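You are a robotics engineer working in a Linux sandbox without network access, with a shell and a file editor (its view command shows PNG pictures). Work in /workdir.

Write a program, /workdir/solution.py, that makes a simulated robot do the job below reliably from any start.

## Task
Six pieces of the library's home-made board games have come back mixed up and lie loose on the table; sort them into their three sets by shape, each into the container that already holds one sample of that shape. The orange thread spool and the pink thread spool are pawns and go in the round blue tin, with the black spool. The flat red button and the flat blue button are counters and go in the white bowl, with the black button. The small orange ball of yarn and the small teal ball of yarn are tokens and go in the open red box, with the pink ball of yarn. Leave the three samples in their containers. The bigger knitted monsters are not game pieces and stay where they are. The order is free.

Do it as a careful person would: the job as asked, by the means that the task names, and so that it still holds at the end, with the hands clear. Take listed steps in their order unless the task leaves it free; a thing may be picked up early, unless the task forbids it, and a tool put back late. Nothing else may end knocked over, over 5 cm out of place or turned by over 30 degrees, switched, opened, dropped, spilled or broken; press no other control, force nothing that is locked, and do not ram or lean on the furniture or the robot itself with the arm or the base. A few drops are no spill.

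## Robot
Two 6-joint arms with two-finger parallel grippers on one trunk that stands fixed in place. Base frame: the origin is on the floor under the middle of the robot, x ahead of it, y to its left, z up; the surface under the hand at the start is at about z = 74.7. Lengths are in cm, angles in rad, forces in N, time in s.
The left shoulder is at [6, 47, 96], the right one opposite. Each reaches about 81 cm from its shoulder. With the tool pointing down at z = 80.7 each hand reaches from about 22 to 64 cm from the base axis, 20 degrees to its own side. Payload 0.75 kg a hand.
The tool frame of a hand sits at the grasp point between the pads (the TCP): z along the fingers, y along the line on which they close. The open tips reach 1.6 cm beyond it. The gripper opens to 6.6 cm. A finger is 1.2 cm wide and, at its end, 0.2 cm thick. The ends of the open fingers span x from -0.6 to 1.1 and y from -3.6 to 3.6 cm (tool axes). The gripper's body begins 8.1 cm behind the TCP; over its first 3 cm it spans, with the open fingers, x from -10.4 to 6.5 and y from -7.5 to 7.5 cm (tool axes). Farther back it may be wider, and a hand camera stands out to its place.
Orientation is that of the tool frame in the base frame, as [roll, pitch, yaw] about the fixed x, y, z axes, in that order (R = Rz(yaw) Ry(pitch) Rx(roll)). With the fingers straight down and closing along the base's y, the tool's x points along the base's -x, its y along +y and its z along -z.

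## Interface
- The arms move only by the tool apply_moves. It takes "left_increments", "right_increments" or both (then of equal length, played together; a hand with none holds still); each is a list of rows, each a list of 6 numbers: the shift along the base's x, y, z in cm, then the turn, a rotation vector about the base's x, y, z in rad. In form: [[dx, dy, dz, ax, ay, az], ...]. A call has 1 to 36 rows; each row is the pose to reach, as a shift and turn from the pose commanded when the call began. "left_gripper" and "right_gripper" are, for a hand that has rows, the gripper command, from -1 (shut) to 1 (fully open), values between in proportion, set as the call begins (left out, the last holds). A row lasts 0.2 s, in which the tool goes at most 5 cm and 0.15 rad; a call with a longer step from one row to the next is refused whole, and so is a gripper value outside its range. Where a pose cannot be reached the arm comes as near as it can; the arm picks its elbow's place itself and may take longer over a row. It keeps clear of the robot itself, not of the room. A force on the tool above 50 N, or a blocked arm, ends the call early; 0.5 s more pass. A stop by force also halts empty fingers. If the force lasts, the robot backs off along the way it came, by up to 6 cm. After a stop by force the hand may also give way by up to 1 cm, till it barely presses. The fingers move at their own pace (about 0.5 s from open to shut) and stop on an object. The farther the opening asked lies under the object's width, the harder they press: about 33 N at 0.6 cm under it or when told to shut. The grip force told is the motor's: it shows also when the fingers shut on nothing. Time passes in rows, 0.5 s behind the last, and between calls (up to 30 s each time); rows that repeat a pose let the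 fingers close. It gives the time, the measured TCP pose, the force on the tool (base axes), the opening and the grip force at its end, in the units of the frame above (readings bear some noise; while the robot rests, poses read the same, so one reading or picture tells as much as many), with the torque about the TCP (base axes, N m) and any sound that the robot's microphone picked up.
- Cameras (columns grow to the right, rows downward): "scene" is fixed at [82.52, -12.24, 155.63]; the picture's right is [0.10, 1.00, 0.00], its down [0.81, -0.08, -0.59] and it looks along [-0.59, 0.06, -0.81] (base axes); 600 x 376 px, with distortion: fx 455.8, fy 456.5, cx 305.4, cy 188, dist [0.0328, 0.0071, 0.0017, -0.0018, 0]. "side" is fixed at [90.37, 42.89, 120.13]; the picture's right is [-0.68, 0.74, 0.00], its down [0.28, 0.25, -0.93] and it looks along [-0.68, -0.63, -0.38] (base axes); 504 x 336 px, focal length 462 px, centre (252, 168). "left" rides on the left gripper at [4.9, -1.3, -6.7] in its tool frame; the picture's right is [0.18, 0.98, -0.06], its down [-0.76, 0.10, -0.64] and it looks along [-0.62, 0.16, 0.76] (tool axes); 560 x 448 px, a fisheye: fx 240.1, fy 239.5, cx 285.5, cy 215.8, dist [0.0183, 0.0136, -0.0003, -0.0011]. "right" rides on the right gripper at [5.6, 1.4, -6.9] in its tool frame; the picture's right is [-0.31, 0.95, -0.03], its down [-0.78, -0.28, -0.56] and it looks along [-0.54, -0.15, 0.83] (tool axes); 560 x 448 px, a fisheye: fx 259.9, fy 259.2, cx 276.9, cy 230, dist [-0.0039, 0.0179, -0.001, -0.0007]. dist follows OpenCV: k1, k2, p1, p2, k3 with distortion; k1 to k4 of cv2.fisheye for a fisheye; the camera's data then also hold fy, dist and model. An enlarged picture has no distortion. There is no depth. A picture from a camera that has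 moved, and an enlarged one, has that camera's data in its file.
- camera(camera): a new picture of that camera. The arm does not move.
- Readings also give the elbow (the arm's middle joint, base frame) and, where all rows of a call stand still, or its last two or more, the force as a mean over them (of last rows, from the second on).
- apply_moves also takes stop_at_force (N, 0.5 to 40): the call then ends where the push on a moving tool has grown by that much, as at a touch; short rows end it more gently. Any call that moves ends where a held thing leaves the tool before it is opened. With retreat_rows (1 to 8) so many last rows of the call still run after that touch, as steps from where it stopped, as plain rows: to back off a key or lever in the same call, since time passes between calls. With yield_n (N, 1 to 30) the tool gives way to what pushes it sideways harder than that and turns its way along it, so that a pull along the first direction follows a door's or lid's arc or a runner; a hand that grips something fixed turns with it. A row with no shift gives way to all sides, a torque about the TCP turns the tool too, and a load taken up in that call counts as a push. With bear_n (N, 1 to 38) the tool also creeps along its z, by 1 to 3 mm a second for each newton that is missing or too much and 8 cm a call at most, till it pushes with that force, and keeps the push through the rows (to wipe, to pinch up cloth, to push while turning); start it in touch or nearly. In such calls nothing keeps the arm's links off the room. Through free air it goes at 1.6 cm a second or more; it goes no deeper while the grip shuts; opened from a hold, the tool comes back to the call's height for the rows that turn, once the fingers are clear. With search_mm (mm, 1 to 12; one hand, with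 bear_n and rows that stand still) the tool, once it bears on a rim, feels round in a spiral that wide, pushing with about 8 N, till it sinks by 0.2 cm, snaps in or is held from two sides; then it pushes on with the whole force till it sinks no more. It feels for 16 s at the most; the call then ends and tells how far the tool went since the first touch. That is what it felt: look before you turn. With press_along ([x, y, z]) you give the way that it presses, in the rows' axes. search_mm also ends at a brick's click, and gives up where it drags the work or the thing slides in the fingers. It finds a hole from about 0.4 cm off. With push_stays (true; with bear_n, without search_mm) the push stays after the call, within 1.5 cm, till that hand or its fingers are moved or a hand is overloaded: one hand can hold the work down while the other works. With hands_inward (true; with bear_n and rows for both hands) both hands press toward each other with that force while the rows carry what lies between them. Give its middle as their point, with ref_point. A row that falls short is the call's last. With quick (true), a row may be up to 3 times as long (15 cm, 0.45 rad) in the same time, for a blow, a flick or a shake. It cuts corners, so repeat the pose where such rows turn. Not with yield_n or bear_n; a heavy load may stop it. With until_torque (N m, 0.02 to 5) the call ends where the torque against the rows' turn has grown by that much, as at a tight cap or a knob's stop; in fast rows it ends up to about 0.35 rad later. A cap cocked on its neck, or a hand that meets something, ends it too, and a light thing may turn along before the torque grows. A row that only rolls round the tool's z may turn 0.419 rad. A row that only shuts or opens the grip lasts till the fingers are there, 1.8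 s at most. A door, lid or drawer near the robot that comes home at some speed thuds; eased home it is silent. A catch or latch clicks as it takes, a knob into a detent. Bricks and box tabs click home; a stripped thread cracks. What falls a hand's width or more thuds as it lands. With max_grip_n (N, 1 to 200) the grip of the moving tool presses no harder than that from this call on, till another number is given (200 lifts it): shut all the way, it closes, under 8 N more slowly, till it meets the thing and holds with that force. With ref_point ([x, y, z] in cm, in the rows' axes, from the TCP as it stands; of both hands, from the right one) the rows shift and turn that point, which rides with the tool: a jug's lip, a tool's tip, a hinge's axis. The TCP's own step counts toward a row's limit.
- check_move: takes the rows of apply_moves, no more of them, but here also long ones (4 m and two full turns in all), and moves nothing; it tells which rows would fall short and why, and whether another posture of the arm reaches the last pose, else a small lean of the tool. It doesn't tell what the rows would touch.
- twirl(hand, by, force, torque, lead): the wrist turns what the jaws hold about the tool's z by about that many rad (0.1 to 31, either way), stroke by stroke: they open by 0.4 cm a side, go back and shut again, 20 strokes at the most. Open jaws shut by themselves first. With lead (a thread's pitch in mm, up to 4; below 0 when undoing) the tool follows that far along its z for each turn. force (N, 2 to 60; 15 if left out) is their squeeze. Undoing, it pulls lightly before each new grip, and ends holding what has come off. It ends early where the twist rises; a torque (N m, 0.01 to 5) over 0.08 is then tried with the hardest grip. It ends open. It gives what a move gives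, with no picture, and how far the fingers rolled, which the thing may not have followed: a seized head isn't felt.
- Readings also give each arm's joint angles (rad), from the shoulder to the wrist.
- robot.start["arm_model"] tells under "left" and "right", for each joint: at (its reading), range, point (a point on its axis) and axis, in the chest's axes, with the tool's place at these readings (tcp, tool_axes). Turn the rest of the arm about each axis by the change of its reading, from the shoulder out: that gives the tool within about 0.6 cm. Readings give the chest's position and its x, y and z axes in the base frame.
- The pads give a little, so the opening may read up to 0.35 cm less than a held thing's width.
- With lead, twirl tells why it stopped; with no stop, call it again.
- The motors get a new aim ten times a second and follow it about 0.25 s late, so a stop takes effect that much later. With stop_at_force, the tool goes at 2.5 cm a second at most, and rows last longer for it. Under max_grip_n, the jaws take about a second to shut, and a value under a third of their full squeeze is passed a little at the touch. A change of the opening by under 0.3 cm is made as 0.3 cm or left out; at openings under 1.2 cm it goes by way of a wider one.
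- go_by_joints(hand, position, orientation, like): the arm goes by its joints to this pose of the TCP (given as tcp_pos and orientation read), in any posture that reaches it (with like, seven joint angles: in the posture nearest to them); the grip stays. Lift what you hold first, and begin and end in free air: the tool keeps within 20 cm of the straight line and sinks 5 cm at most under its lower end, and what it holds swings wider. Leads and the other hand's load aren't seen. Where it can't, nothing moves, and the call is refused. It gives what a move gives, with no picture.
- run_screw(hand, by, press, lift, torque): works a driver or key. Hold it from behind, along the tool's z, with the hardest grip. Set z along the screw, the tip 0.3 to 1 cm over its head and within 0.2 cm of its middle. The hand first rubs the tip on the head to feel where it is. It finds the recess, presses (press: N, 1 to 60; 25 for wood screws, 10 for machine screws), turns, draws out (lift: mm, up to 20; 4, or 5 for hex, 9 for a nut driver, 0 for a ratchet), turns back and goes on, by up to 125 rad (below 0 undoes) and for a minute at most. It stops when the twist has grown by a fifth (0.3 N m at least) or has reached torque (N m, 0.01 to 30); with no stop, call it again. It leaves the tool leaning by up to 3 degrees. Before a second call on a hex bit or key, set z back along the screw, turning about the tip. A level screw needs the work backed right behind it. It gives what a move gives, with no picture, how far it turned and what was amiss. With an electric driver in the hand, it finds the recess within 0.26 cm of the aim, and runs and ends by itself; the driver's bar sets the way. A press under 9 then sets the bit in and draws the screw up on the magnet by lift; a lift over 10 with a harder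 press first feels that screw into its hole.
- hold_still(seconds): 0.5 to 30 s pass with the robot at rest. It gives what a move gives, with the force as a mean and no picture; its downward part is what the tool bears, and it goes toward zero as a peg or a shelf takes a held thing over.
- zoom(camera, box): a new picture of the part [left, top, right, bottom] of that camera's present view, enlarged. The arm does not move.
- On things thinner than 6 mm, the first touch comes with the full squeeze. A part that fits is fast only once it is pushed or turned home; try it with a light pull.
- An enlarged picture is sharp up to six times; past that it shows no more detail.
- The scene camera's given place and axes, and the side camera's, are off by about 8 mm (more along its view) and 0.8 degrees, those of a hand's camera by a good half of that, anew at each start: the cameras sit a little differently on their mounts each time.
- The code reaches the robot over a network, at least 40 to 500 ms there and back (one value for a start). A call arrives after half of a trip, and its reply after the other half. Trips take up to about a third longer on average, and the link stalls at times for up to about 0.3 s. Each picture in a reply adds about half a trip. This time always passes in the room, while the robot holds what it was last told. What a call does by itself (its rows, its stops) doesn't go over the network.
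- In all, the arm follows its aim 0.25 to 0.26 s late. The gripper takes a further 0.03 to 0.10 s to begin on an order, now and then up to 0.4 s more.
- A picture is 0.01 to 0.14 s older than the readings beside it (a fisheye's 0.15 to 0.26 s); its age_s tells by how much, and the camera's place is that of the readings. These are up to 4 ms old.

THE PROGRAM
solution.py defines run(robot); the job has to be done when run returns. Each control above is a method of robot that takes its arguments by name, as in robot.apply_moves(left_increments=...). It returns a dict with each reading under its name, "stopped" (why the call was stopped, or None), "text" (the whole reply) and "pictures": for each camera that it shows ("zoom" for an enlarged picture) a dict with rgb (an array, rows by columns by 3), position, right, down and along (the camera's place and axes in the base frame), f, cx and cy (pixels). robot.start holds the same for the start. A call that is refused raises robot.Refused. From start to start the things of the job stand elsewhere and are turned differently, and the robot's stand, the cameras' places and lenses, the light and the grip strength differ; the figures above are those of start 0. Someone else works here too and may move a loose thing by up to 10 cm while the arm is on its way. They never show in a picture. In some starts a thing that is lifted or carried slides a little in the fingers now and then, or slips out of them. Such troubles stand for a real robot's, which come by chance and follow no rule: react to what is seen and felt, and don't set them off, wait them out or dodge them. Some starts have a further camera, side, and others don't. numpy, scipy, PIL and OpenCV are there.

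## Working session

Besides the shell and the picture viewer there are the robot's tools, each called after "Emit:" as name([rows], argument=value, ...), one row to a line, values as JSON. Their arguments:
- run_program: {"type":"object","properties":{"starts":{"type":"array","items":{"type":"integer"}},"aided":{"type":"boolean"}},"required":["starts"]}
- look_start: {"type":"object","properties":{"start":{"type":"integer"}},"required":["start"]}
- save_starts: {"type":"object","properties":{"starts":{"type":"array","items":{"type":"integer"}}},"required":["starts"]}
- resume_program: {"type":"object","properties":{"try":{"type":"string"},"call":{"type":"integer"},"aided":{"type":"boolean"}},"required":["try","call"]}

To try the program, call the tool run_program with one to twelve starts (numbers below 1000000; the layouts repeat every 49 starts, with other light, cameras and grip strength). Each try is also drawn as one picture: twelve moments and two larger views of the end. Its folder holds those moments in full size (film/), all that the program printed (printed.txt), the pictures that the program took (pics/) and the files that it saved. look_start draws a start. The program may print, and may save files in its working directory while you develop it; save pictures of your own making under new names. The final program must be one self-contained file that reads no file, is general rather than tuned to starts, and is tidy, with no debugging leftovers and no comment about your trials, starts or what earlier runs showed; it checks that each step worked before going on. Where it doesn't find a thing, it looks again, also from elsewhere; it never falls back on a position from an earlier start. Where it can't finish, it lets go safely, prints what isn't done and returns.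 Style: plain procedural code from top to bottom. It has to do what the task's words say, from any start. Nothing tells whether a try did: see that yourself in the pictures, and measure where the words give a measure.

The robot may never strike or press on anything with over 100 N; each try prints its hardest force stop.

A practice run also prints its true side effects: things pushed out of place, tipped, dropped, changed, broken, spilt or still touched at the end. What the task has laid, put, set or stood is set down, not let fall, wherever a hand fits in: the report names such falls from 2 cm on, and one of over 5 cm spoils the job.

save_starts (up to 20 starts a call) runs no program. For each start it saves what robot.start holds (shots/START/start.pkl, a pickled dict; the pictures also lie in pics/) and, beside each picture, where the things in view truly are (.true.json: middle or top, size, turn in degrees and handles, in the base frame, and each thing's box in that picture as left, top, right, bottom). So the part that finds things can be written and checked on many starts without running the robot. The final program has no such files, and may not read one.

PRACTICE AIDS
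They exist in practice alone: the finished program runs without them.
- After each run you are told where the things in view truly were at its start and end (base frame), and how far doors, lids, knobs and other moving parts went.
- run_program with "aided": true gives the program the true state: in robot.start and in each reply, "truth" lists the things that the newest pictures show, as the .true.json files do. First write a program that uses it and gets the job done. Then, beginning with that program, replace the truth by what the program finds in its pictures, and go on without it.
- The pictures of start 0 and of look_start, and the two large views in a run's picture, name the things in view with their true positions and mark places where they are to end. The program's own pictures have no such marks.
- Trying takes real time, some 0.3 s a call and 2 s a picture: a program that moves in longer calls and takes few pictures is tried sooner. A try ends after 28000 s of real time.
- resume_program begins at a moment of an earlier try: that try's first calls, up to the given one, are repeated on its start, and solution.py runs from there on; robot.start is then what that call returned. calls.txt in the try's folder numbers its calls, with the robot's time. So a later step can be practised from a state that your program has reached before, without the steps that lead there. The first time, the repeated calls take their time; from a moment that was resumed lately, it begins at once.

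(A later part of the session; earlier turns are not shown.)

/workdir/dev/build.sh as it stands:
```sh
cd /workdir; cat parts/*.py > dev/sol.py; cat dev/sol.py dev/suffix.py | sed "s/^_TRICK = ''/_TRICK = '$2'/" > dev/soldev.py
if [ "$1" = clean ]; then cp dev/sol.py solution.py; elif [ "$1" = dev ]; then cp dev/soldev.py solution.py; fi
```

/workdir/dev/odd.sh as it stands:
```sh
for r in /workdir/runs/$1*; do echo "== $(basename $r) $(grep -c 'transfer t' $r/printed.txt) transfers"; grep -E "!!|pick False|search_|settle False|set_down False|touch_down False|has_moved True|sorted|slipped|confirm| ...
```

Emit:
run_program(starts=[276036,707854,858056,813824,212721,363536,272321,784745])

```text
start 276036: the program ran to its end; ended at 310 s after 194 calls; force stops 0; side effects: none; picture: runs/021_start276036/film.png
truly, at the start (base frame, cm): thread spool middle [32.4, 23.8, 77.4], turned 108.0 degrees; biscuit tin middle [47.2, 16.5, 78.6], turned -91.0 degrees; thread spool middle [37.1, -7.0, 77.4], turned -101.0 degrees; button middle [35.5, -23.3, 75.3], turned -180.0 degrees; bead bowl middle [48.8, -1.6, 77.3], turned -91.0 degrees; button middle [29.7, 0.4, 75.3], turned 68.0 degrees; yarn oddment middle [33.3, -17.4, 76.6]; gift box middle [46.5, -18.5, 80.0], turned -91.0 degrees; yarn oddment middle [33.7, 5.7, 76.6]; yarn oddment middle [46.5, -18.5, 76.8]; thread spool middle [47.2, 16.5, 77.8], turned -91.0 degrees; button middle [48.8, -1.6, 76.1], turned -91.0 degrees; eyeless monster topper middle [56.0, -35.9, 76.7], turned -87.0 degrees; three-eyed monster topper middle [62.7, -18.0, 77.2], turned -39.0 degrees
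truly, at the end (base frame, cm): thread spool middle [50.9, 14.5, 77.8], turned 97.0 degrees; biscuit tin middle [47.2, 16.5, 78.6], turned -91.0 degrees; thread spool middle [44.7, 12.9, 77.8], turned -161.0 degrees; button middle [49.2, -1.3, 76.4], turned -132.0 degrees; bead bowl middle [48.8, -1.6, 77.3], turned -91.0 degrees; button middle [48.8, -1.6, 76.8], turned 45.0 degrees; yarn oddment middle [49.9, -18.7, 76.8]; gift box middle [46.5, -18.5, 80.0], turned -91.0 degrees; yarn oddment middle [46.2, -15.0, 76.8]; knitted eye middle [49.0, -57.5, 76.5], turned -61.0 degrees; knitted eye middle [52.8, -55.4, 76.5], turned 89.0 degrees; knitted eye middle [50.8, -60.7, 76.5], turned -11.0 degrees; eye tray middle [52.7, -59.7, 75.8], turned -61.0 degrees; knitted eye middle [54.6, -58.7, 76.6], turned 139.0 degrees; eyeless monster topper middle [56.0, -35.9, 76.7], turned -87.0 degrees; knitted eye middle [52.6, -64.0, 76.5], turned 39.0 degrees
truly, parts that move: knitting mill crank turns from 0 (shut) to 360 (open) degrees: 0 at the start, 0 to 0 on the way, 0 at the end; needle ring turns from 0 (shut) to 360 (open) degrees: 0 at the start, 0 to 0 on the way, 0 at the end; row counter button slides from 0 (shut) to 4 (open) mm: -0 at the start, -0 to -0 on the way, -0 at the end; counter reset button slides from 0 (shut) to 4 (open) mm: -0 at the start, -0 to -0 on the way, -0 at the end

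start 707854: the program ran to its end; ended at 373 s after 238 calls; force stops 0; side effects: none; picture: runs/021_start707854/film.png
truly, at the start (base frame, cm): thread spool middle [35.0, 6.1, 76.7], turned -78.0 degrees; biscuit tin middle [52.0, 9.4, 78.2], turned -95.0 degrees; thread spool middle [35.8, -24.6, 76.7], turned 43.0 degrees; button middle [38.3, -15.9, 74.8], turned -57.0 degrees; bead bowl middle [52.5, -8.7, 76.8], turned -95.0 degrees; button middle [35.4, 0.8, 74.8], turned 48.0 degrees; yarn oddment middle [34.9, -6.5, 76.1]; gift box middle [49.1, -25.5, 79.4], turned -95.0 degrees; yarn oddment middle [43.7, -6.2, 76.1]; thread spool middle [52.0, 9.4, 77.0], turned -95.0 degrees; button middle [52.5, -8.7, 75.6], turned -95.0 degrees; row counter button middle [63.4, 15.4, 77.1], slid to -0.0 (shut 0.0, open 0.4); yarn oddment middle [49.1, -25.5, 76.3]; row counter middle [64.4, 15.7, 75.8], turned -71.0 degrees
truly, at the end (base frame, cm): thread spool middle [55.6, 6.2, 77.0], turned -68.0 degrees; biscuit tin middle [52.0, 9.4, 78.2], turned -95.0 degrees; thread spool middle [50.2, 12.7, 77.0], turned 84.0 degrees; bead bowl middle [52.5, -8.7, 76.8], turned -95.0 degrees; button middle [52.4, -8.6, 76.3], turned 35.0 degrees; yarn oddment middle [53.2, -26.1, 76.3]; gift box middle [49.1, -25.5, 79.4], turned -95.0 degrees; yarn oddment middle [49.2, -21.5, 76.3]; counter reset button middle [65.6, 42.8, 91.0], slid to -0.0 (shut 0.0, open 0.4); eyeless monster topper middle [55.2, -39.0, 76.2], turned -140.0 degrees; yarn oddment middle [49.1, -25.5, 76.3]; knitted square middle [59.1, -52.8, 75.0], its own corners [[55.6, -47.2, 75.1], [55.4, -57.2, 74.9], [62.3, -58.3, 74.9], [62.4, -48.3, 75.0]], 100% lying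 open; knitted eye middle [56.8, -62.6, 76.1], turned -95.0 degrees; knitted eye middle [56.4, -66.7, 76.0], turned -45.0 degrees; knitted eye middle [60.5, -62.9, 76.1], turned 55.0 degrees; needle ring middle [73.5, 44.3, 89.8], turned to 0.0 degrees (shut 0.0, open 360.0)
truly, parts that move: row counter button slides from 0 (shut) to 4 (open) mm: -0 at the start, -0 to -0 on the way, -0 at the end; counter reset button slides from 0 (shut) to 4 (open) mm: -0 at the start, -0 to -0 on the way, -0 at the end; needle ring turns from 0 (shut) to 360 (open) degrees: 0 at the start, 0 to 0 on the way, 0 at the end; knitting mill crank turns from 0 (shut) to 360 (open) degrees: 0 at the start, 0 to 0 on the way, 0 at the end

start 858056: the program ran to its end; ended at 410 s after 239 calls; force stops 0; side effects: none; picture: runs/021_start858056/film.png
truly, at the start (base frame, cm): thread spool middle [35.1, 16.3, 77.5], turned -68.0 degrees; biscuit tin middle [50.8, 24.1, 79.0], turned -88.0 degrees; thread spool middle [35.9, 0.0, 77.5], turned 152.0 degrees; button middle [40.1, -16.0, 75.5], turned 8.0 degrees; bead bowl middle [53.4, 6.2, 77.5], turned -88.0 degrees; button middle [35.4, 24.0, 75.5], turned -1.0 degrees; yarn oddment middle [39.7, -5.8, 76.8]; gift box middle [52.0, -10.9, 80.0], turned -88.0 degrees; yarn oddment middle [41.5, 11.5, 76.8]; yarn oddment middle [52.0, -10.9, 77.0]; button middle [53.4, 6.2, 76.3], turned -88.0 degrees; thread spool middle [50.8, 24.1, 77.8], turned -88.0 degrees; eyeless monster topper middle [59.7, -24.0, 76.9], turned -51.0 degrees; three-eyed monster topper middle [67.3, -12.5, 77.4], turned -27.0 degrees
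truly, at the end (base frame, cm): thread spool middle [47.5, 25.9, 77.8], turned -52.0 degrees; biscuit tin middle [50.8, 24.1, 79.0], turned -88.0 degrees; thread spool middle [54.5, 22.0, 77.8], turned 179.0 degrees; button middle [53.6, 6.2, 77.0], turned 35.0 degrees; bead bowl middle [53.4, 6.2, 77.5], turned -88.0 degrees; button middle [53.7, 6.0, 76.6], turned -30.0 degrees; yarn oddment middle [55.7, -10.3, 77.0]; gift box middle [52.0, -10.9, 80.0], turned -88.0 degrees; yarn oddment middle [48.8, -11.3, 77.0]; counter reset button middle [60.5, 58.8, 91.6], slid to -0.0 (shut 0.0, open 0.4); knitted eye middle [58.1, -50.0, 76.7], turned -48.0 degrees; knitting mill crank middle [68.5, 49.8, 92.1], turned to 0.0 degrees (shut 0.0, open 360.0); thread spool middle [50.8, 24.1, 77.8], turned -88.0 degrees; knitted eye middle [61.2, -47.2, 76.8], turned 102.0 degrees; knitted eye middle [60.6, -52.8, 76.7], turned 2.0 degrees; needle ring middle [68.1, 61.2, 90.5], turned to 0.0 degrees (shut 0.0, open 360.0)
truly, parts that move: counter reset button slides from 0 (shut) to 4 (open) mm: -0 at the start, -0 to -0 on the way, -0 at the end; knitting mill crank turns from 0 (shut) to 360 (open) degrees: 0 at the start, 0 to 0 on the way, 0 at the end; needle ring turns from 0 (shut) to 360 (open) degrees: 0 at the start, 0 to 0 on the way, 0 at the end; row counter button slides from 0 (shut) to 4 (open) mm: -0 at the start, -0 to -0 on the way, -0 at the end

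start 813824: the program ran to its end; ended at 487 s after 243 calls; force stops 0; side effects: none; picture: runs/021_start813824/film.png
truly, at the start (base frame, cm): thread spool middle [33.5, 11.1, 77.8], turned 123.0 degrees; biscuit tin middle [50.9, 14.6, 78.9], turned -95.0 degrees; thread spool middle [32.9, -20.2, 77.8], turned -107.0 degrees; button middle [35.3, -16.6, 75.8], turned 73.0 degrees; bead bowl middle [51.3, -3.5, 77.9], turned -95.0 degrees; button middle [37.0, -0.6, 75.8], turned 68.0 degrees; yarn oddment middle [42.4, -8.7, 77.1]; gift box middle [47.9, -20.3, 80.2], turned -95.0 degrees; yarn oddment middle [33.7, 3.6, 77.1]; thread spool middle [50.9, 14.6, 78.1], turned -95.0 degrees; yarn oddment middle [47.9, -20.3, 77.3]; button middle [51.3, -3.5, 76.6], turned -95.0 degrees; three-eyed monster topper middle [60.4, -21.1, 77.7], turned -84.0 degrees; eyeless monster topper middle [55.8, -33.6, 77.2], turned -54.0 degrees; row counter button middle [63.6, 22.5, 78.1], slid to -0.0 (shut 0.0, open 0.4); row counter middle [64.2, 21.6, 76.8], turned -144.0 degrees
truly, at the end (base frame, cm): thread spool middle [54.1, 12.4, 78.1], turned -162.0 degrees; biscuit tin middle [50.8, 14.6, 78.9], turned -95.0 degrees; thread spool middle [48.1, 12.1, 78.1], turned -169.0 degrees; button middle [51.6, -3.5, 77.3], turned 110.0 degrees; bead bowl middle [51.3, -3.5, 77.9], turned -95.0 degrees; button middle [51.4, -3.5, 77.0], turned 57.0 degrees; yarn oddment middle [51.1, -20.5, 77.4]; gift box middle [47.9, -20.3, 80.2], turned -95.0 degrees; yarn oddment middle [48.0, -16.7, 77.3]; knitted eye middle [55.3, -57.2, 77.1], turned -95.0 degrees; knitted square middle [57.7, -47.7, 76.0], its own corners [[54.2, -42.0,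 76.1], [54.1, -52.1, 75.9], [60.9, -53.2, 75.9], [61.1, -43.2, 76.0]], 100% lying open; knitted eye middle [55.0, -61.5, 77.1], turned -45.0 degrees; eyeless monster topper middle [55.8, -33.6, 77.2], turned -54.0 degrees; knitted eye middle [59.2, -57.6, 77.0], turned 55.0 degrees; knitted eye middle [54.6, -65.8, 77.1], turned 5.0 degrees; eye tray middle [56.9, -61.7, 76.3], turned -95.0 degrees
truly, parts that move: row counter button slides from 0 (shut) to 4 (open) mm: -0 at the start, -0 to -0 on the way, -0 at the end; knitting mill crank turns from 0 (shut) to 360 (open) degrees: 0 at the start, 0 to 0 on the way, 0 at the end; needle ring turns from 0 (shut) to 360 (open) degrees: 0 at the start, 0 to 0 on the way, 0 at the end; counter reset button slides from 0 (shut) to 4 (open) mm: -0 at the start, -0 to -0 on the way, -0 at the end

start 212721: the program ran to its end; ended at 391 s after 211 calls; force stops 0; side effects: none; picture: runs/021_start212721/film.png
truly, at the start (base frame, cm): thread spool middle [38.6, 18.9, 76.3], turned -89.0 degrees; biscuit tin middle [51.5, 16.5, 77.7], turned -94.0 degrees; thread spool middle [41.4, -1.3, 76.3], turned 19.0 degrees; button middle [39.5, -16.3, 74.5], turned -100.0 degrees; bead bowl middle [52.1, -1.6, 76.4], turned -94.0 degrees; button middle [39.9, 8.7, 74.5], turned 31.0 degrees; yarn oddment middle [35.0, -10.2, 75.7]; gift box middle [48.8, -18.4, 78.9], turned -94.0 degrees; yarn oddment middle [33.8, 3.6, 75.7]; thread spool middle [51.5, 16.5, 76.6], turned -94.0 degrees; yarn oddment middle [48.8, -18.4, 75.9]; button middle [52.1, -1.6, 75.2], turned -94.0 degrees; row counter button middle [64.5, 20.1, 76.7], slid to -0.0 (shut 0.0, open 0.4)
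truly, at the end (base frame, cm): thread spool middle [54.8, 14.3, 76.6], turned -85.0 degrees; biscuit tin middle [51.5, 16.4, 77.7], turned -94.0 degrees; thread spool middle [53.4, 20.2, 76.6], turned 118.0 degrees; button middle [51.9, -1.9, 75.6], turned -52.0 degrees; bead bowl middle [52.1, -1.6, 76.4], turned -94.0 degrees; button middle [51.7, -1.1, 75.9], turned -44.0 degrees; yarn oddment middle [52.6, -18.8, 75.9]; gift box middle [48.8, -18.4, 78.9], turned -94.0 degrees; yarn oddment middle [48.8, -14.7, 75.9]; knitted eye middle [57.0, -58.2, 75.7], turned -73.0 degrees; knitted square middle [58.8, -45.7, 74.6], its own corners [[55.3, -40.1, 74.7], [55.2, -50.2, 74.5], [62.1, -51.2, 74.5], [62.2, -41.2, 74.6]], 100% lying open; eyeless monster topper middle [58.1, -36.2, 75.8], turned -49.0 degrees; knitted eye middle [58.1, -62.0, 75.7], turned -23.0 degrees; knitted eye middle [60.9, -57.0, 75.7], turned 77.0 degrees; rubber stamp middle [52.4, -72.3, 78.2], turned -17.0 degrees; eye tray middle [60.1, -61.4, 75.0], turned -73.0 degrees
truly, parts that move: row counter button slides from 0 (shut) to 4 (open) mm: -0 at the start, -0 to -0 on the way, -0 at the end; knitting mill crank turns from 0 (shut) to 360 (open) degrees: 0 at the start, 0 to 0 on the way, 0 at the end; needle ring turns from 0 (shut) to 360 (open) degrees: 0 at the start, 0 to 0 on the way, 0 at the end; counter reset button slides from 0 (shut) to 4 (open) mm: -0 at the start, -0 to -0 on the way, -0 at the end

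start 363536: the program ran to its end; ended at 371 s after 247 calls; force stops 0; side effects: none; picture: runs/021_start363536/film.png
truly, at the start (base frame, cm): thread spool middle [37.0, 31.2, 76.3], turned -174.0 degrees; biscuit tin middle [50.5, 24.1, 77.3], turned -88.0 degrees; thread spool middle [43.5, 0.1, 76.3], turned 170.0 degrees; button middle [39.7, -18.7, 74.3], turned -162.0 degrees; bead bowl middle [53.1, 6.2, 76.2], turned -88.0 degrees; button middle [39.2, 6.8, 74.3], turned -157.0 degrees; yarn oddment middle [40.7, -8.6, 75.6]; gift box middle [51.7, -10.9, 78.6], turned -88.0 degrees; yarn oddment middle [36.6, 14.2, 75.6]; yarn oddment middle [51.7, -10.9, 75.7]; button middle [53.1, 6.2, 75.0], turned -88.0 degrees; three-eyed monster topper middle [65.4, -16.6, 76.2], turned -70.0 degrees; thread spool middle [50.5, 24.1, 76.6], turned -88.0 degrees; eyeless monster topper middle [63.4, -25.4, 75.7], turned -76.0 degrees
truly, at the end (base frame, cm): thread spool middle [54.2, 24.5, 76.6], turned 149.0 degrees; biscuit tin middle [50.4, 24.1, 77.3], turned -88.0 degrees; thread spool middle [49.1, 20.1, 76.6], turned 168.0 degrees; button middle [53.3, 6.1, 75.7], turned -91.0 degrees; bead bowl middle [53.1, 6.2, 76.2], turned -88.0 degrees; button middle [53.0, 6.0, 75.4], turned -149.0 degrees; yarn oddment middle [55.4, -10.9, 75.7]; gift box middle [51.7, -10.9, 78.6], turned -88.0 degrees; yarn oddment middle [51.5, -7.7, 75.7]; knitted eye middle [58.6, -49.2, 75.5], turned -57.0 degrees; knitted eye middle [60.6, -52.3, 75.4], turned -7.0 degrees; thread spool middle [50.4, 24.1, 76.6], turned -88.0 degrees; knitted eye middle [62.0, -47.0, 75.5], turned 93.0 degrees; eye tray middle [62.3, -51.2, 74.8],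 turned -57.0 degrees; knitted eye middle [62.6, -55.4, 75.4], turned 43.0 degrees; knitted eye middle [64.0, -50.1, 75.4], turned 143.0 degrees
truly, parts that move: knitting mill crank turns from 0 (shut) to 360 (open) degrees: 0 at the start, 0 to 0 on the way, 0 at the end; needle ring turns from 0 (shut) to 360 (open) degrees: 0 at the start, 0 to 0 on the way, 0 at the end; counter reset button slides from 0 (shut) to 4 (open) mm: -0 at the start, -0 to -0 on the way, -0 at the end; row counter button slides from 0 (shut) to 4 (open) mm: -0 at the start, -0 to -0 on the way, -0 at the end

start 272321: the program ran to its end; ended at 573 s after 288 calls; force stops 0; side effects: none; picture: runs/021_start272321/film.png
truly, at the start (base frame, cm): thread spool middle [41.5, 18.6, 76.7], turned -61.0 degrees; biscuit tin middle [54.6, 19.6, 78.1], turned -90.0 degrees; thread spool middle [38.9, -7.8, 76.7], turned -97.0 degrees; button middle [43.5, -16.5, 74.7], turned 35.0 degrees; bead bowl middle [56.6, 1.6, 76.7], turned -90.0 degrees; button middle [41.2, 10.5, 74.7], turned 176.0 degrees; yarn oddment middle [41.8, -2.7, 76.0]; gift box middle [54.7, -15.4, 79.3], turned -90.0 degrees; yarn oddment middle [46.6, 3.4, 76.0]; thread spool middle [54.6, 19.6, 77.1], turned -90.0 degrees; button middle [56.6, 1.6, 75.5], turned -90.0 degrees; yarn oddment middle [54.7, -15.4, 76.2]; row counter button middle [68.1, 22.8, 77.0], slid to -0.0 (shut 0.0, open 0.4)
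truly, at the end (base frame, cm): thread spool middle [52.7, 22.9, 77.1], turned -120.0 degrees; biscuit tin middle [54.6, 19.6, 78.1], turned -90.0 degrees; thread spool middle [58.6, 17.5, 77.1], turned -53.0 degrees; button middle [56.6, 1.7, 76.2], turned 166.0 degrees; bead bowl middle [56.4, 1.6, 76.7], turned -91.0 degrees; button middle [56.4, 1.4, 75.8], turned 177.0 degrees; yarn oddment middle [57.6, -15.7, 76.2]; gift box middle [54.4, -15.4, 79.3], turned -90.0 degrees; yarn oddment middle [54.1, -12.4, 76.3]; counter reset button middle [65.3, 54.0, 90.9], slid to -0.0 (shut 0.0, open 0.4); knitting mill crank middle [73.0, 44.8, 91.3], turned to 0.0 degrees (shut 0.0, open 360.0); knitted eye middle [65.1, -51.8, 76.0], turned -90.0 degrees; knitted eye middle [65.1, -55.9, 76.0], turned -40.0 degrees; needle ring middle [73.0, 56.2, 89.7], turned to 0.0 degrees (shut 0.0, open 360.0); thread spool middle [54.6, 19.6, 77.1], turned -90.0 degrees; knitted eye middle [65.1, -59.9, 75.9], turned 10.0 degrees
truly, parts that move: row counter button slides from 0 (shut) to 4 (open) mm: -0 at the start, -0 to -0 on the way, -0 at the end; counter reset button slides from 0 (shut) to 4 (open) mm: -0 at the start, -0 to -0 on the way, -0 at the end; knitting mill crank turns from 0 (shut) to 360 (open) degrees: 0 at the start, 0 to 0 on the way, 0 at the end; needle ring turns from 0 (shut) to 360 (open) degrees: 0 at the start, 0 to 0 on the way, 0 at the end

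start 784745: the program ran to its end; ended at 401 s after 261 calls; force stops 0; side effects: none; picture: runs/021_start784745/film.png
truly, at the start (base frame, cm): thread spool middle [36.3, 10.2, 76.6], turned -114.0 degrees; biscuit tin middle [52.0, 24.3, 77.8], turned -87.0 degrees; thread spool middle [38.0, -2.3, 76.6], turned 135.0 degrees; button middle [40.7, -11.9, 74.6], turned 147.0 degrees; bead bowl middle [54.8, 6.4, 76.6], turned -87.0 degrees; button middle [38.1, 24.0, 74.6], turned 117.0 degrees; yarn oddment middle [45.1, -0.5, 75.9]; gift box middle [53.6, -10.7, 78.9], turned -87.0 degrees; yarn oddment middle [45.8, 12.4, 75.9]; thread spool middle [52.0, 24.3, 77.0], turned -87.0 degrees; yarn oddment middle [53.6, -10.7, 76.0]; button middle [54.8, 6.4, 75.3], turned -87.0 degrees; row counter button middle [64.0, 31.4, 76.8], slid to -0.0 (shut 0.0, open 0.4); row counter middle [64.7, 30.7, 75.5], turned -136.0 degrees
truly, at the end (base frame, cm): thread spool middle [56.0, 22.0, 77.0], turned -94.0 degrees; biscuit tin middle [52.0, 24.3, 77.8], turned -87.0 degrees; thread spool middle [52.4, 28.3, 77.0], turned -95.0 degrees; button middle [54.8, 6.4, 76.1], turned 149.0 degrees; bead bowl middle [54.7, 6.4, 76.6], turned -88.0 degrees; button middle [54.8, 6.2, 75.7], turned 85.0 degrees; yarn oddment middle [56.8, -10.5, 76.0]; gift box middle [53.6, -10.7, 78.9], turned -87.0 degrees; yarn oddment middle [53.3, -7.2, 76.0]; counter reset button middle [61.3, 59.1, 90.7], slid to -0.0 (shut 0.0, open 0.4); knitting mill crank middle [69.4, 50.2, 91.2], turned to 0.0 degrees (shut 0.0, open 360.0); thread spool middle [52.0, 24.3, 77.0], turned -87.0 degrees; needle ring middle [68.9, 61.6, 89.5], turned to 0.0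 degrees (shut 0.0, open 360.0); knitted eye middle [65.1, -55.2, 75.9], turned -4.0 degrees; knitted eye middle [66.1, -51.2, 75.9], turned -54.0 degrees; row counter button middle [64.0, 31.4, 76.8], slid to -0.0 (shut 0.0, open 0.4)
truly, parts that move: row counter button slides from 0 (shut) to 4 (open) mm: -0 at the start, -0 to -0 on the way, -0 at the end; counter reset button slides from 0 (shut) to 4 (open) mm: -0 at the start, -0 to -0 on the way, -0 at the end; knitting mill crank turns from 0 (shut) to 360 (open) degrees: 0 at the start, 0 to 0 on the way, 0 at the end; needle ring turns from 0 (shut) to 360 (open) degrees: 0 at the start, 0 to 0 on the way, 0 at the end
```

```bash
cd /workdir && sh dev/odd.sh 021
```

```text
== 021_start212721 6 transfers
#125 search_piece orange ball [ 52.19 -19.12  75.58]
  #128 search_piece True
All six pieces are sorted.
== 021_start272321 9 transfers
#220 search_piece red button [43.32 -0.53 75.16]
  #226 has_moved True red button [45.14 -9.9  75.16] 1.00 None
  #226 search_piece True
  #226 pick False width 4.60 at [ 32.74  47.09 102.8 ]
All six pieces are sorted.
== 021_start276036 6 transfers
All six pieces are sorted.
== 021_start363536 8 transfers
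  #76 has_moved True pink spool [36.01 -2.98 75.97] 1.00 None
  #76 pick False width 5.33 at [43.82 -0.39 79.24]
All six pieces are sorted.
== 021_start707854 7 transfers
All six pieces are sorted.
== 021_start784745 8 transfers
All six pieces are sorted.
== 021_start813824 7 transfers
All six pieces are sorted.
== 021_start858056 7 transfers
All six pieces are sorted.
```

```bash
cd /workdir && sh dev/build.sh clean && wc -l solution.py && awk 'length>120' solution.py; grep -n "truth\|open(\|pickle\|harness\|print(\|TODO\|trial\|sleep" solution.py; python - <<'E'
import ast,re
s=open('solution.py').read(); t=ast.parse(s)
names=[n.name for n in t.body if isinstance(n,ast.FunctionDef)]+[x.id for n in t.body if isinstance(n,ast.Assign) for x in n.targets]
print('unused:',[n for n in names if len(re.findall(r'\b'+n+r'\b',s))<2])
for f in ast.walk(t):
    if isinstance(f,ast.FunctionDef):
        st={n.id for n in ast.walk(f) if isinstance(n,ast.Name) and isinstance(n.ctx,ast.Store)}|{a.arg for a in f.args.args}
        ld={n.id for n in ast.walk(f) if isinstance(n,ast.Name) and isinstance(n.ctx,ast.Load)}
        if st-ld-{'_'}: print(f.name,st-ld)
E
grep -n "^ *#" solution.py; tail -5 solution.py
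```

```text
1269 solution.py
1198:            print(f"The {name} slipped from the fingers.")
1200:    print(f"The {name} can't be brought to a chosen place; it is set down where the hand is.")
1223:        print(f"The {name} was set down, but no picture confirms where it lies.")
1269:    print("Not sorted: " + ", ".join(left) + "." if left else "All six pieces are sorted.")
unused: ['run']
19:# Containers: range of the half width, and height over half width.
22:# How much higher than it has to the hand must hover to see a container's far rim past its load.
25:# Hue range (degrees) and saturation range, in a picture balanced to TABLE_TINT.
28:# Upright spools: the colour of the thread from above, and the saturation range of the flange.
33:# The hand frame has the tool's axes, and its origin midway between the fingertips.
36:# Sections of a finger: z, least and greatest x, inner and outer y beyond half the opening.
55:# ---------------------------------------------------------------- geometry
116:# ---------------------------------------------------------------- pictures
219:# ---------------------------------------------------------------- finding things
452:# ---------------------------------------------------------------- arms
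602:# ---------------------------------------------------------------- clearance
740:# ---------------------------------------------------------------- looking
981:# ---------------------------------------------------------------- planning
1095:# ---------------------------------------------------------------- picking and placing
        sort_pieces(world)
    for arm in world["arms"]:
        park(world, arm)
    left = unsorted(world)
    print("Not sorted: " + ", ".join(left) + "." if left else "All six pieces are sorted.")
```

Emit:
run_program(starts=[33,34,35,36,37,38,39,40])

```text
start 33: the program ran to its end; ended at 358 s after 202 calls; force stops 0; side effects: none; picture: runs/022_start33/film.png
truly, at the start (base frame, cm): thread spool middle [37.1, 21.4, 76.4], turned -1.0 degrees; biscuit tin middle [51.1, 18.2, 78.1], turned -93.0 degrees; thread spool middle [36.4, 1.1, 76.4], turned -111.0 degrees; button middle [34.3, -20.0, 74.6], turned 127.0 degrees; bead bowl middle [52.2, 0.1, 76.5], turned -93.0 degrees; button middle [37.8, 7.3, 74.6], turned 43.0 degrees; yarn oddment middle [39.5, -12.7, 75.9]; gift box middle [49.5, -16.8, 79.3], turned -93.0 degrees; yarn oddment middle [43.2, 1.9, 75.9]; thread spool middle [51.1, 18.2, 76.8], turned -93.0 degrees; yarn oddment middle [49.5, -16.8, 76.1]; button middle [52.2, 0.1, 75.3], turned -93.0 degrees; eyeless monster topper middle [57.1, -30.4, 76.0], turned -50.0 degrees; three-eyed monster topper middle [63.0, -18.4, 76.5], turned -121.0 degrees; row counter middle [64.5, 21.6, 75.5], turned -82.0 degrees
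truly, at the end (base frame, cm): thread spool middle [47.8, 20.1, 76.8], turned -5.0 degrees; biscuit tin middle [51.1, 18.2, 78.1], turned -93.0 degrees; thread spool middle [54.6, 16.2, 76.8], turned -107.0 degrees; button middle [52.4, 0.2, 75.7], turned 26.0 degrees; bead bowl middle [52.2, 0.1, 76.5], turned -93.0 degrees; button middle [52.0, 0.1, 76.1], turned 50.0 degrees; yarn oddment middle [52.7, -16.8, 76.1]; gift box middle [49.5, -16.8, 79.3], turned -93.0 degrees; yarn oddment middle [49.3, -13.4, 76.1]; knitted eye middle [55.8, -54.0, 75.8], turned -110.0 degrees; knitted eye middle [54.4, -57.7, 75.8], turned -60.0 degrees; knitted eye middle [53.1, -61.4, 75.7], turned -10.0 degrees; eye tray middle [56.4, -58.4, 75.1], turned -110.0 degrees; knitted eye middle [59.7, -55.5, 75.7], turned 40.0 degrees; knitted eye middle [58.3, -59.2, 75.8], turned 90.0 degrees; knitted square middle [60.4, -43.7, 74.7], its own corners [[56.7, -38.3, 74.8], [56.9, -48.3, 74.7], [63.8, -49.1, 74.7], [63.6, -39.1, 74.7]], 100% lying open
truly, parts that move: knitting mill crank turns from 0 (shut) to 360 (open) degrees: 0 at the start, 0 to 0 on the way, 0 at the end; needle ring turns from 0 (shut) to 360 (open) degrees: 0 at the start, 0 to 0 on the way, 0 at the end; row counter button slides from 0 (shut) to 4 (open) mm: -0 at the start, -0 to -0 on the way, -0 at the end
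All six pieces are sorted.

start 34: the program ran to its end; ended at 398 s after 237 calls; force stops 0; side effects: none; picture: runs/022_start34/film.png
truly, at the start (base frame, cm): thread spool middle [40.5, 24.8, 76.5], turned -120.0 degrees; biscuit tin middle [53.0, 13.8, 77.9], turned -92.0 degrees; thread spool middle [37.2, -8.8, 76.5], turned 78.0 degrees; button middle [35.8, -13.2, 74.4], turned 143.0 degrees; bead bowl middle [54.3, -4.3, 76.5], turned -92.0 degrees; button middle [42.1, 9.3, 74.4], turned -146.0 degrees; yarn oddment middle [39.8, -17.4, 75.7]; gift box middle [51.8, -21.2, 78.9], turned -92.0 degrees; yarn oddment middle [42.3, -4.4, 75.7]; yarn oddment middle [51.8, -21.2, 75.9]; button middle [54.3, -4.3, 75.2], turned -92.0 degrees; thread spool middle [53.0, 13.8, 76.8], turned -92.0 degrees; three-eyed monster topper middle [63.0, -27.9, 76.3], turned -39.0 degrees; eyeless monster topper middle [59.1, -38.0, 75.8], turned -90.0 degrees
truly, at the end (base frame, cm): thread spool middle [57.0, 11.5, 76.8], turned -117.0 degrees; biscuit tin middle [53.0, 13.7, 77.9], turned -92.0 degrees; thread spool middle [49.8, 11.4, 76.8], turned 18.0 degrees; button middle [54.3, -4.3, 75.6], turned 147.0 degrees; bead bowl middle [54.3, -4.3, 76.5], turned -92.0 degrees; button middle [54.8, -4.2, 75.9], turned 150.0 degrees; yarn oddment middle [55.8, -21.5, 75.9]; gift box middle [51.8, -21.2, 78.9], turned -92.0 degrees; yarn oddment middle [51.7, -17.0, 75.9]; eyeless monster topper middle [59.1, -38.0, 75.8], turned -90.0 degrees; knitted square middle [63.0, -48.1, 74.6], its own corners [[59.2, -42.6, 74.7], [59.6, -52.7, 74.5], [66.5, -53.4, 74.5], [66.1, -43.4, 74.6]], 100% lying open; yarn oddment middle [51.8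, -21.2, 75.9]; knitting mill crank middle [72.3, 38.2, 91.1], turned to 0.0 degrees (shut 0.0, open 360.0); knitted eye middle [62.9, -58.2, 75.6], turned -96.0 degrees; needle ring middle [72.7, 49.6, 89.4], turned to 0.0 degrees (shut 0.0, open 360.0); knitted eye middle [62.5, -62.0, 75.7], turned -46.0 degrees
truly, parts that move: knitting mill crank turns from 0 (shut) to 360 (open) degrees: 0 at the start, 0 to 0 on the way, 0 at the end; needle ring turns from 0 (shut) to 360 (open) degrees: 0 at the start, 0 to 0 on the way, 0 at the end; row counter button slides from 0 (shut) to 4 (open) mm: -0 at the start, -0 to -0 on the way, -0 at the end; counter reset button slides from 0 (shut) to 4 (open) mm: -0 at the start, -0 to -0 on the way, -0 at the end
All six pieces are sorted.

start 35: the program ran to its end; ended at 332 s after 210 calls; force stops 0; side effects: none; picture: runs/022_start35/film.png
truly, at the start (base frame, cm): thread spool middle [29.4, 3.0, 78.2], turned -99.0 degrees; biscuit tin middle [45.6, -2.8, 79.5], turned -84.0 degrees; thread spool middle [31.3, -23.9, 78.2], turned 24.0 degrees; button middle [37.5, -48.2, 76.1], turned -153.0 degrees; bead bowl middle [49.6, -20.4, 78.1], turned -84.0 degrees; button middle [32.2, -15.3, 76.1], turned 90.0 degrees; yarn oddment middle [36.2, -17.4, 77.4]; gift box middle [49.5, -37.6, 80.8], turned -84.0 degrees; yarn oddment middle [36.2, -30.4, 77.4]; counter reset button middle [52.5, 32.6, 92.3], slid to -0.0 (shut 0.0, open 0.4); sharpener crank middle [54.1, 59.9, 87.1], turned to 0.0 degrees (shut 0.0, open 360.0); needle ring middle [59.9, 35.6, 91.1], turned to 0.0 degrees (shut 0.0, open 360.0); yarn oddment middle [49.5, -37.6, 77.6]; knitting mill crank middle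 [61.1, 24.3, 92.8], turned to 0.0 degrees (shut 0.0, open 360.0); shavings tray middle [52.0, 65.4, 78.3], turned -84.0 degrees; eyeless monster topper middle [59.2, -47.9, 77.5], turned -135.0 degrees
truly, at the end (base frame, cm): thread spool middle [49.0, 0.4, 78.5], turned -119.0 degrees; biscuit tin middle [45.6, -2.8, 79.5], turned -84.0 degrees; thread spool middle [43.0, -5.1, 78.5], turned 26.0 degrees; button middle [49.6, -20.4, 77.6], turned 127.0 degrees; bead bowl middle [49.6, -20.4, 78.1], turned -84.0 degrees; button middle [49.8, -20.3, 77.3], turned 69.0 degrees; yarn oddment middle [53.8, -36.9, 77.6]; gift box middle [49.5, -37.6, 80.8], turned -84.0 degrees; yarn oddment middle [48.5, -33.2, 77.7]; counter reset button middle [52.5, 32.6, 92.3], slid to -0.0 (shut 0.0, open 0.4); sharpener crank middle [54.1, 59.9, 87.1], turned to 0.0 degrees (shut 0.0, open 360.0); needle ring middle [59.9, 35.6, 91.1], turned to 0.0 degrees (shut 0.0, open 360.0); yarn oddment middle [49.5, -37.6, 77.6]; shavings tray middle [52.0, 65.4, 78.3], turned -84.0 degrees; eyeless monster topper middle [59.2, -47.9, 77.5], turned -135.0 degrees; knitting mill crank middle [61.1, 24.3, 92.8], turned to 0.0 degrees (shut 0.0, open 360.0)
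truly, parts that move: counter reset button slides from 0 (shut) to 4 (open) mm: -0 at the start, -0 to -0 on the way, -0 at the end; sharpener crank turns from 0 (shut) to 360 (open) degrees: 0 at the start, 0 to 0 on the way, 0 at the end; needle ring turns from 0 (shut) to 360 (open) degrees: 0 at the start, 0 to 0 on the way, 0 at the end; knitting mill crank turns from 0 (shut) to 360 (open) degrees: 0 at the start, 0 to 0 on the way, 0 at the end; row counter button slides from 0 (shut) to 4 (open) mm: -0 at the start, -0 to -0 on the way, -0 at the end
The red button slipped from the fingers.
All six pieces are sorted.

start 36: the program ran to its end; ended at 430 s after 249 calls; force stops 0; side effects: none; picture: runs/022_start36/film.png
truly, at the start (base frame, cm): thread spool middle [39.4, 20.9, 76.3], turned 27.0 degrees; biscuit tin middle [50.3, 26.3, 77.5], turned -86.0 degrees; thread spool middle [42.3, -3.9, 76.3], turned -94.0 degrees; button middle [35.7, -11.3, 74.3], turned -132.0 degrees; bead bowl middle [53.6, 8.5, 76.3], turned -86.0 degrees; button middle [36.9, 13.7, 74.3], turned 111.0 degrees; yarn oddment middle [35.2, 4.9, 75.6]; gift box middle [52.8, -8.6, 78.7], turned -86.0 degrees; yarn oddment middle [43.1, 9.1, 75.6]; yarn oddment middle [52.8, -8.6, 75.7]; thread spool middle [50.3, 26.3, 76.6], turned -86.0 degrees; button middle [53.6, 8.5, 75.0], turned -86.0 degrees
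truly, at the end (base frame, cm): thread spool middle [53.9, 24.1, 76.6], turned -10.0 degrees; biscuit tin middle [50.3, 26.3, 77.5], turned -86.0 degrees; thread spool middle [51.9, 30.2, 76.6], turned -9.0 degrees; button middle [53.7, 8.3, 75.8], turned -95.0 degrees; bead bowl middle [53.6, 8.5, 76.3], turned -86.0 degrees; button middle [53.7, 8.4, 75.4], turned 112.0 degrees; yarn oddment middle [57.2, -8.3, 75.7]; gift box middle [52.8, -8.5, 78.7], turned -86.0 degrees; yarn oddment middle [52.6, -4.6, 75.7]; knitting mill crank middle [66.9, 52.7, 90.9], turned to 0.0 degrees (shut 0.0, open 360.0); thread spool middle [50.3, 26.3, 76.6], turned -86.0 degrees; needle ring middle [66.1, 64.1, 89.2], turned to 0.0 degrees (shut 0.0, open 360.0); row counter button middle [61.8, 32.4, 76.5], slid to -0.0 (shut 0.0, open 0.4); knitted eye middle [65.2, -48.3, 75.5], turned -43.0 degrees; knitted eye middle [65.0, -52.2, 75.5], turned 7.0 degrees; knitted eye middle [65.5, -44.4, 75.5], turned -93.0 degrees
truly, parts that move: knitting mill crank turns from 0 (shut) to 360 (open) degrees: 0 at the start, 0 to 0 on the way, 0 at the end; needle ring turns from 0 (shut) to 360 (open) degrees: 0 at the start, 0 to 0 on the way, 0 at the end; row counter button slides from 0 (shut) to 4 (open) mm: -0 at the start, -0 to -0 on the way, -0 at the end; counter reset button slides from 0 (shut) to 4 (open) mm: -0 at the start, -0 to -0 on the way, -0 at the end
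All six pieces are sorted.

start 37: the program ran to its end; ended at 362 s after 202 calls; force stops 0; side effects: none; picture: runs/022_start37/film.png
truly, at the start (base frame, cm): thread spool middle [41.4, 7.0, 77.2], turned 68.0 degrees; biscuit tin middle [56.4, 8.3, 78.6], turned -96.0 degrees; thread spool middle [40.8, -9.5, 77.2], turned 52.0 degrees; button middle [37.4, -35.4, 75.2], turned 169.0 degrees; bead bowl middle [56.5, -9.8, 77.3], turned -96.0 degrees; button middle [43.2, 0.8, 75.2], turned -144.0 degrees; yarn oddment middle [40.7, -16.9, 76.5]; gift box middle [52.7, -26.5, 79.9], turned -96.0 degrees; yarn oddment middle [48.6, -5.7, 76.5]; thread spool middle [56.4, 8.3, 77.5], turned -96.0 degrees; yarn oddment middle [52.7, -26.5, 76.7]
truly, at the end (base frame, cm): thread spool middle [59.5, 5.2, 77.5], turned 43.0 degrees; biscuit tin middle [56.4, 8.3, 78.6], turned -96.0 degrees; thread spool middle [59.1, 10.2, 77.5], turned 126.0 degrees; bead bowl middle [56.5, -9.8, 77.3], turned -96.0 degrees; button middle [56.7, -9.7, 76.7], turned -166.0 degrees; yarn oddment middle [56.1, -27.0, 76.8]; gift box middle [52.7, -26.5, 79.9], turned -96.0 degrees; yarn oddment middle [52.6, -23.1, 76.8]; eyeless monster topper middle [60.4, -42.4, 76.6], turned -68.0 degrees; yarn oddment middle [52.5, -26.5, 76.7]; counter reset button middle [70.8, 41.4, 91.4], slid to -0.0 (shut 0.0, open 0.4); knitted eye middle [58.4, -63.5, 76.5], turned -122.0 degrees; knitted eye middle [56.3, -66.9, 76.5], turned -72.0 degrees; knitted square middle [62.0, -54.0, 75.4], its own corners [[58.6, -48.3, 75.5], [58.2, -58.4, 75.3], [65.1, -59.6, 75.3], [65.4, -49.6, 75.4]], 100% lying open; knitted eye middle [54.2, -70.3, 76.4], turned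 -22.0 degrees; eye tray middle [57.9, -68.0, 75.8], turned -122.0 degrees
truly, parts that move: row counter button slides from 0 (shut) to 4 (open) mm: -0 at the start, -0 to -0 on the way, -0 at the end; knitting mill crank turns from 0 (shut) to 360 (open) degrees: 0 at the start, 0 to 0 on the way, 0 at the end; counter reset button slides from 0 (shut) to 4 (open) mm: -0 at the start, -0 to -0 on the way, -0 at the end
All six pieces are sorted.

start 38: the program ran to its end; ended at 376 s after 226 calls; force stops 0; side effects: none; picture: runs/022_start38/film.png
truly, at the start (base frame, cm): thread spool middle [36.3, 11.5, 76.3], turned -150.0 degrees; biscuit tin middle [53.1, 12.0, 77.5], turned -93.0 degrees; thread spool middle [41.1, -23.2, 76.3], turned 75.0 degrees; button middle [38.2, -27.3, 74.3], turned -85.0 degrees; bead bowl middle [54.2, -6.0, 76.2], turned -93.0 degrees; button middle [39.9, 4.1, 74.3], turned 8.0 degrees; yarn oddment middle [39.6, -15.6, 75.6]; gift box middle [51.5, -22.9, 78.9], turned -93.0 degrees; yarn oddment middle [39.4, -8.5, 75.6]; yarn oddment middle [51.5, -22.9, 75.8]; button middle [54.2, -6.0, 75.1], turned -93.0 degrees; eyeless monster topper middle [57.8, -35.5, 75.7], turned -99.0 degrees; thread spool middle [53.1, 12.0, 76.6], turned -93.0 degrees; three-eyed monster topper middle [65.0, -24.2, 76.2], turned -119.0 degrees
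truly, at the end (base frame, cm): thread spool middle [57.0, 9.8, 76.6], turned -109.0 degrees; biscuit tin middle [53.1, 12.0, 77.5], turned -93.0 degrees; thread spool middle [49.7, 13.9, 76.6], turned -75.0 degrees; button middle [54.4, -5.9, 75.4], turned -80.0 degrees; bead bowl middle [54.2, -6.0, 76.2], turned -93.0 degrees; button middle [54.3, -6.2, 75.8], turned -4.0 degrees; yarn oddment middle [54.9, -23.2, 75.8]; gift box middle [51.5, -22.9, 78.9], turned -93.0 degrees; yarn oddment middle [51.5, -19.0, 75.8]; eyeless monster topper middle [57.8, -35.5, 75.7], turned -99.0 degrees; knitted eye middle [57.9, -61.3, 75.5], turned -112.0 degrees; knitted eye middle [56.5, -64.8, 75.6], turned -62.0 degrees; knitted square middle [62.4, -49.9, 74.5], its own corners [[58.7, -44.4, 74.6], [58.9, -54.5, 74.4], [65.8, -55.3, 74.4], [65.6, -45.3, 74.5]], 100% lying open; knitted eye middle [55.1, -68.3, 75.6], turned -12.0 degrees; eye tray middle [58.2, -65.5, 74.9], turned -112.0 degrees; knitted eye middle [61.4, -62.7, 75.6], turned 38.0 degrees
truly, parts that move: needle ring turns from 0 (shut) to 360 (open) degrees: 0 at the start, 0 to 0 on the way, 0 at the end; knitting mill crank turns from 0 (shut) to 360 (open) degrees: 0 at the start, 0 to 0 on the way, 0 at the end; row counter button slides from 0 (shut) to 4 (open) mm: -0 at the start, -0 to -0 on the way, -0 at the end; counter reset button slides from 0 (shut) to 4 (open) mm: -0 at the start, -0 to -0 on the way, -0 at the end
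All six pieces are sorted.

start 39: the program ran to its end; ended at 398 s after 209 calls; force stops 0; side effects: none; picture: runs/022_start39/film.png
truly, at the start (base frame, cm): thread spool middle [40.2, 4.6, 76.9], turned 60.0 degrees; biscuit tin middle [49.8, 19.3, 78.3], turned -90.0 degrees; thread spool middle [36.8, -4.4, 76.9], turned -43.0 degrees; button middle [34.5, -10.3, 74.9], turned -119.0 degrees; bead bowl middle [51.9, 1.3, 76.9], turned -90.0 degrees; button middle [32.7, 2.0, 74.9], turned -60.0 degrees; yarn oddment middle [43.4, -2.6, 76.1]; gift box middle [49.9, -15.7, 79.3], turned -90.0 degrees; yarn oddment middle [35.8, 10.5, 76.1]; thread spool middle [49.8, 19.3, 77.2], turned -90.0 degrees; yarn oddment middle [49.9, -15.7, 76.3]; button middle [51.9, 1.3, 75.6], turned -90.0 degrees; three-eyed monster topper middle [62.2, -16.1, 76.8], turned -55.0 degrees; eyeless monster topper middle [60.7, -26.8, 76.2], turned -75.0 degrees; row counter button middle [69.3, 23.3, 77.1], slid to -0.0 (shut 0.0, open 0.4); knitting mill crank middle [68.3, 44.5, 91.5], turned to 0.0 degrees (shut 0.0, open 360.0)
truly, at the end (base frame, cm): thread spool middle [46.5, 21.2, 77.2], turned 81.0 degrees; biscuit tin middle [49.8, 19.3, 78.3], turned -90.0 degrees; thread spool middle [53.4, 17.2, 77.2], turned -14.0 degrees; button middle [51.8, 1.2, 76.0], turned -111.0 degrees; bead bowl middle [51.9, 1.3, 76.9], turned -90.0 degrees; button middle [52.0, 1.1, 76.3], turned -46.0 degrees; yarn oddment middle [53.4, -15.9, 76.3]; gift box middle [49.9, -15.7, 79.3], turned -90.0 degrees; yarn oddment middle [49.5, -12.4, 76.3]; knitted eye middle [59.3, -51.2, 76.0], turned -88.0 degrees; knitted eye middle [59.5, -55.1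, 76.0], turned -38.0 degrees; knitted eye middle [59.6, -59.1, 76.0], turned 12.0 degrees; knitted square middle [62.1, -42.1, 75.0], its own corners [[58.1, -36.8, 75.1], [58.9, -46.8, 74.9], [65.8, -47.3, 74.9], [65.0, -37.3, 75.0]], 100% lying open; eye tray middle [61.4, -55.1, 75.3], turned -88.0 degrees; knitted eye middle [63.2, -51.0, 76.1], turned 62.0 degrees; knitted eye middle [63.4, -55.0, 76.0], turned 112.0 degrees
truly, parts that move: row counter button slides from 0 (shut) to 4 (open) mm: -0 at the start, -0 to -0 on the way, -0 at the end; knitting mill crank turns from 0 (shut) to 360 (open) degrees: 0 at the start, 0 to 0 on the way, 0 at the end; counter reset button slides from 0 (shut) to 4 (open) mm: -0 at the start, -0 to -0 on the way, -0 at the end; needle ring turns from 0 (shut) to 360 (open) degrees: 0 at the start, 0 to 0 on the way, 0 at the end
All six pieces are sorted.

start 40: the program ran to its end; ended at 381 s after 195 calls; force stops 0; side effects: none; picture: runs/022_start40/film.png
truly, at the start (base frame, cm): thread spool middle [37.9, 20.2, 76.5], turned -67.0 degrees; biscuit tin middle [48.8, 26.3, 77.7], turned -83.0 degrees; thread spool middle [39.9, 6.2, 76.5], turned 156.0 degrees; button middle [38.1, -5.1, 74.4], turned -10.0 degrees; bead bowl middle [53.0, 8.7, 76.3], turned -83.0 degrees; button middle [34.0, 24.6, 74.4], turned -177.0 degrees; yarn oddment middle [43.7, 0.6, 75.7]; gift box middle [53.1, -8.4, 78.8], turned -83.0 degrees; yarn oddment middle [34.5, 14.7, 75.7]; thread spool middle [48.8, 26.3, 76.9], turned -83.0 degrees; button middle [53.0, 8.7, 75.1], turned -83.0 degrees; yarn oddment middle [53.1, -8.4, 75.9]; knitting mill crank middle [64.2, 53.5, 91.0], turned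 to 0.0 degrees (shut 0.0, open 360.0)
truly, at the end (base frame, cm): thread spool middle [52.2, 24.2, 76.9], turned -114.0 degrees; biscuit tin middle [48.9, 26.3, 77.7], turned -83.0 degrees; thread spool middle [50.4, 30.2, 76.9], turned -94.0 degrees; button middle [52.9, 8.8, 75.5], turned -2.0 degrees; bead bowl middle [53.0, 8.7, 76.3], turned -83.0 degrees; button middle [53.0, 8.5, 75.9], turned 155.0 degrees; yarn oddment middle [57.1, -8.1, 75.9]; gift box middle [53.1, -8.4, 78.8], turned -83.0 degrees; yarn oddment middle [52.9, -4.8, 75.9]; knitting mill crank middle [64.2, 53.5, 91.0], turned to 0.0 degrees (shut 0.0, open 360.0); needle ring middle [62.8, 64.8, 89.4], turned to 0.0 degrees (shut 0.0, open 360.0); thread spool middle [48.9, 26.3, 76.9], turned -83.0 degrees; knitted eye middle [64.1, -43.4, 75.7], turned -74.0 degrees; knitted eye middle [65.2, -47.3, 75.7], turned -24.0 degrees; knitted eye middle [66.3, -51.1, 75.6], turned 26.0 degrees; row counter button middle [67.5, 38.5, 76.7], slid to -0.0 (shut 0.0, open 0.4)
truly, parts that move: knitting mill crank turns from 0 (shut) to 360 (open) degrees: 0 at the start, 0 to 0 on the way, 0 at the end; needle ring turns from 0 (shut) to 360 (open) degrees: 0 at the start, 0 to 0 on the way, 0 at the end; row counter button slides from 0 (shut) to 4 (open) mm: -0 at the start, -0 to -0 on the way, -0 at the end; counter reset button slides from 0 (shut) to 4 (open) mm: -0 at the start, -0 to -0 on the way, -0 at the end
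All six pieces are sorted.
```

```bash
cd /workdir && for r in runs/022*; do echo "$r: $(cat $r/printed.txt)"; done
```

```text
runs/022_start33: All six pieces are sorted.
runs/022_start34: All six pieces are sorted.
runs/022_start35: The red button slipped from the fingers.
All six pieces are sorted.
runs/022_start36: All six pieces are sorted.
runs/022_start37: All six pieces are sorted.
runs/022_start38: All six pieces are sorted.
runs/022_start39: All six pieces are sorted.
runs/022_start40: All six pieces are sorted.
```

```bash
cd /workdir && head -3 runs/022_start35/calls.txt | cut -c1-250; grep -n -i "stop\|left the\|slip\|thud\|sound" runs/022_start35/calls.txt | cut -c1-300 | head; ls runs/022_start35/pics | grep png | tr '\n' ' '; echo; ls runs/022_start37/pics | grep png | tr '\n' ' '
```

```text
1 6.8 s apply_moves
2 8.1 s apply_moves
3 8.2 s camera
000_left.png 000_right.png 000_scene.png 000_side.png 004_right.png 008_right.png 011_right.png 015_right.png 018_right.png 022_right.png 029_left.png 032_left.png 036_left.png 039_left.png 043_left.png 046_left.png 050_scene.png 051_side.png 055_right.png 058_right.png 066_right.png 086_right.png 090_right.png 092_right.png 099_right.png 117_right.png 120_right.png 123_right.png 130_right.png 139_right.png 142_right.png 145_right.png 152_right.png 161_right.png 164_right.png 166_right.png 168_right.png 183_right.png 186_right.png 189_right.png 191_right.png 203_right.png 212_right.png 216_right.png 219_right.png 221_right.png 232_right.png 240_right.png 
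000_left.png 000_right.png 000_scene.png 000_side.png 006_right.png 010_right.png 014_right.png 018_right.png 022_right.png 025_right.png 032_left.png 035_left.png 039_left.png 043_left.png 046_left.png 050_left.png 054_scene.png 055_side.png 059_left.png 062_left.png 071_left.png 092_left.png 095_left.png 098_left.png 106_left.png 128_left.png 134_right.png 136_right.png 143_right.png 152_right.png 156_right.png 158_right.png 165_right.png 177_right.png 181_right.png 183_right.png 185_right.png 196_right.png 205_right.png 208_right.png 210_right.png 212_right.png 224_right.png 234_right.png 
```

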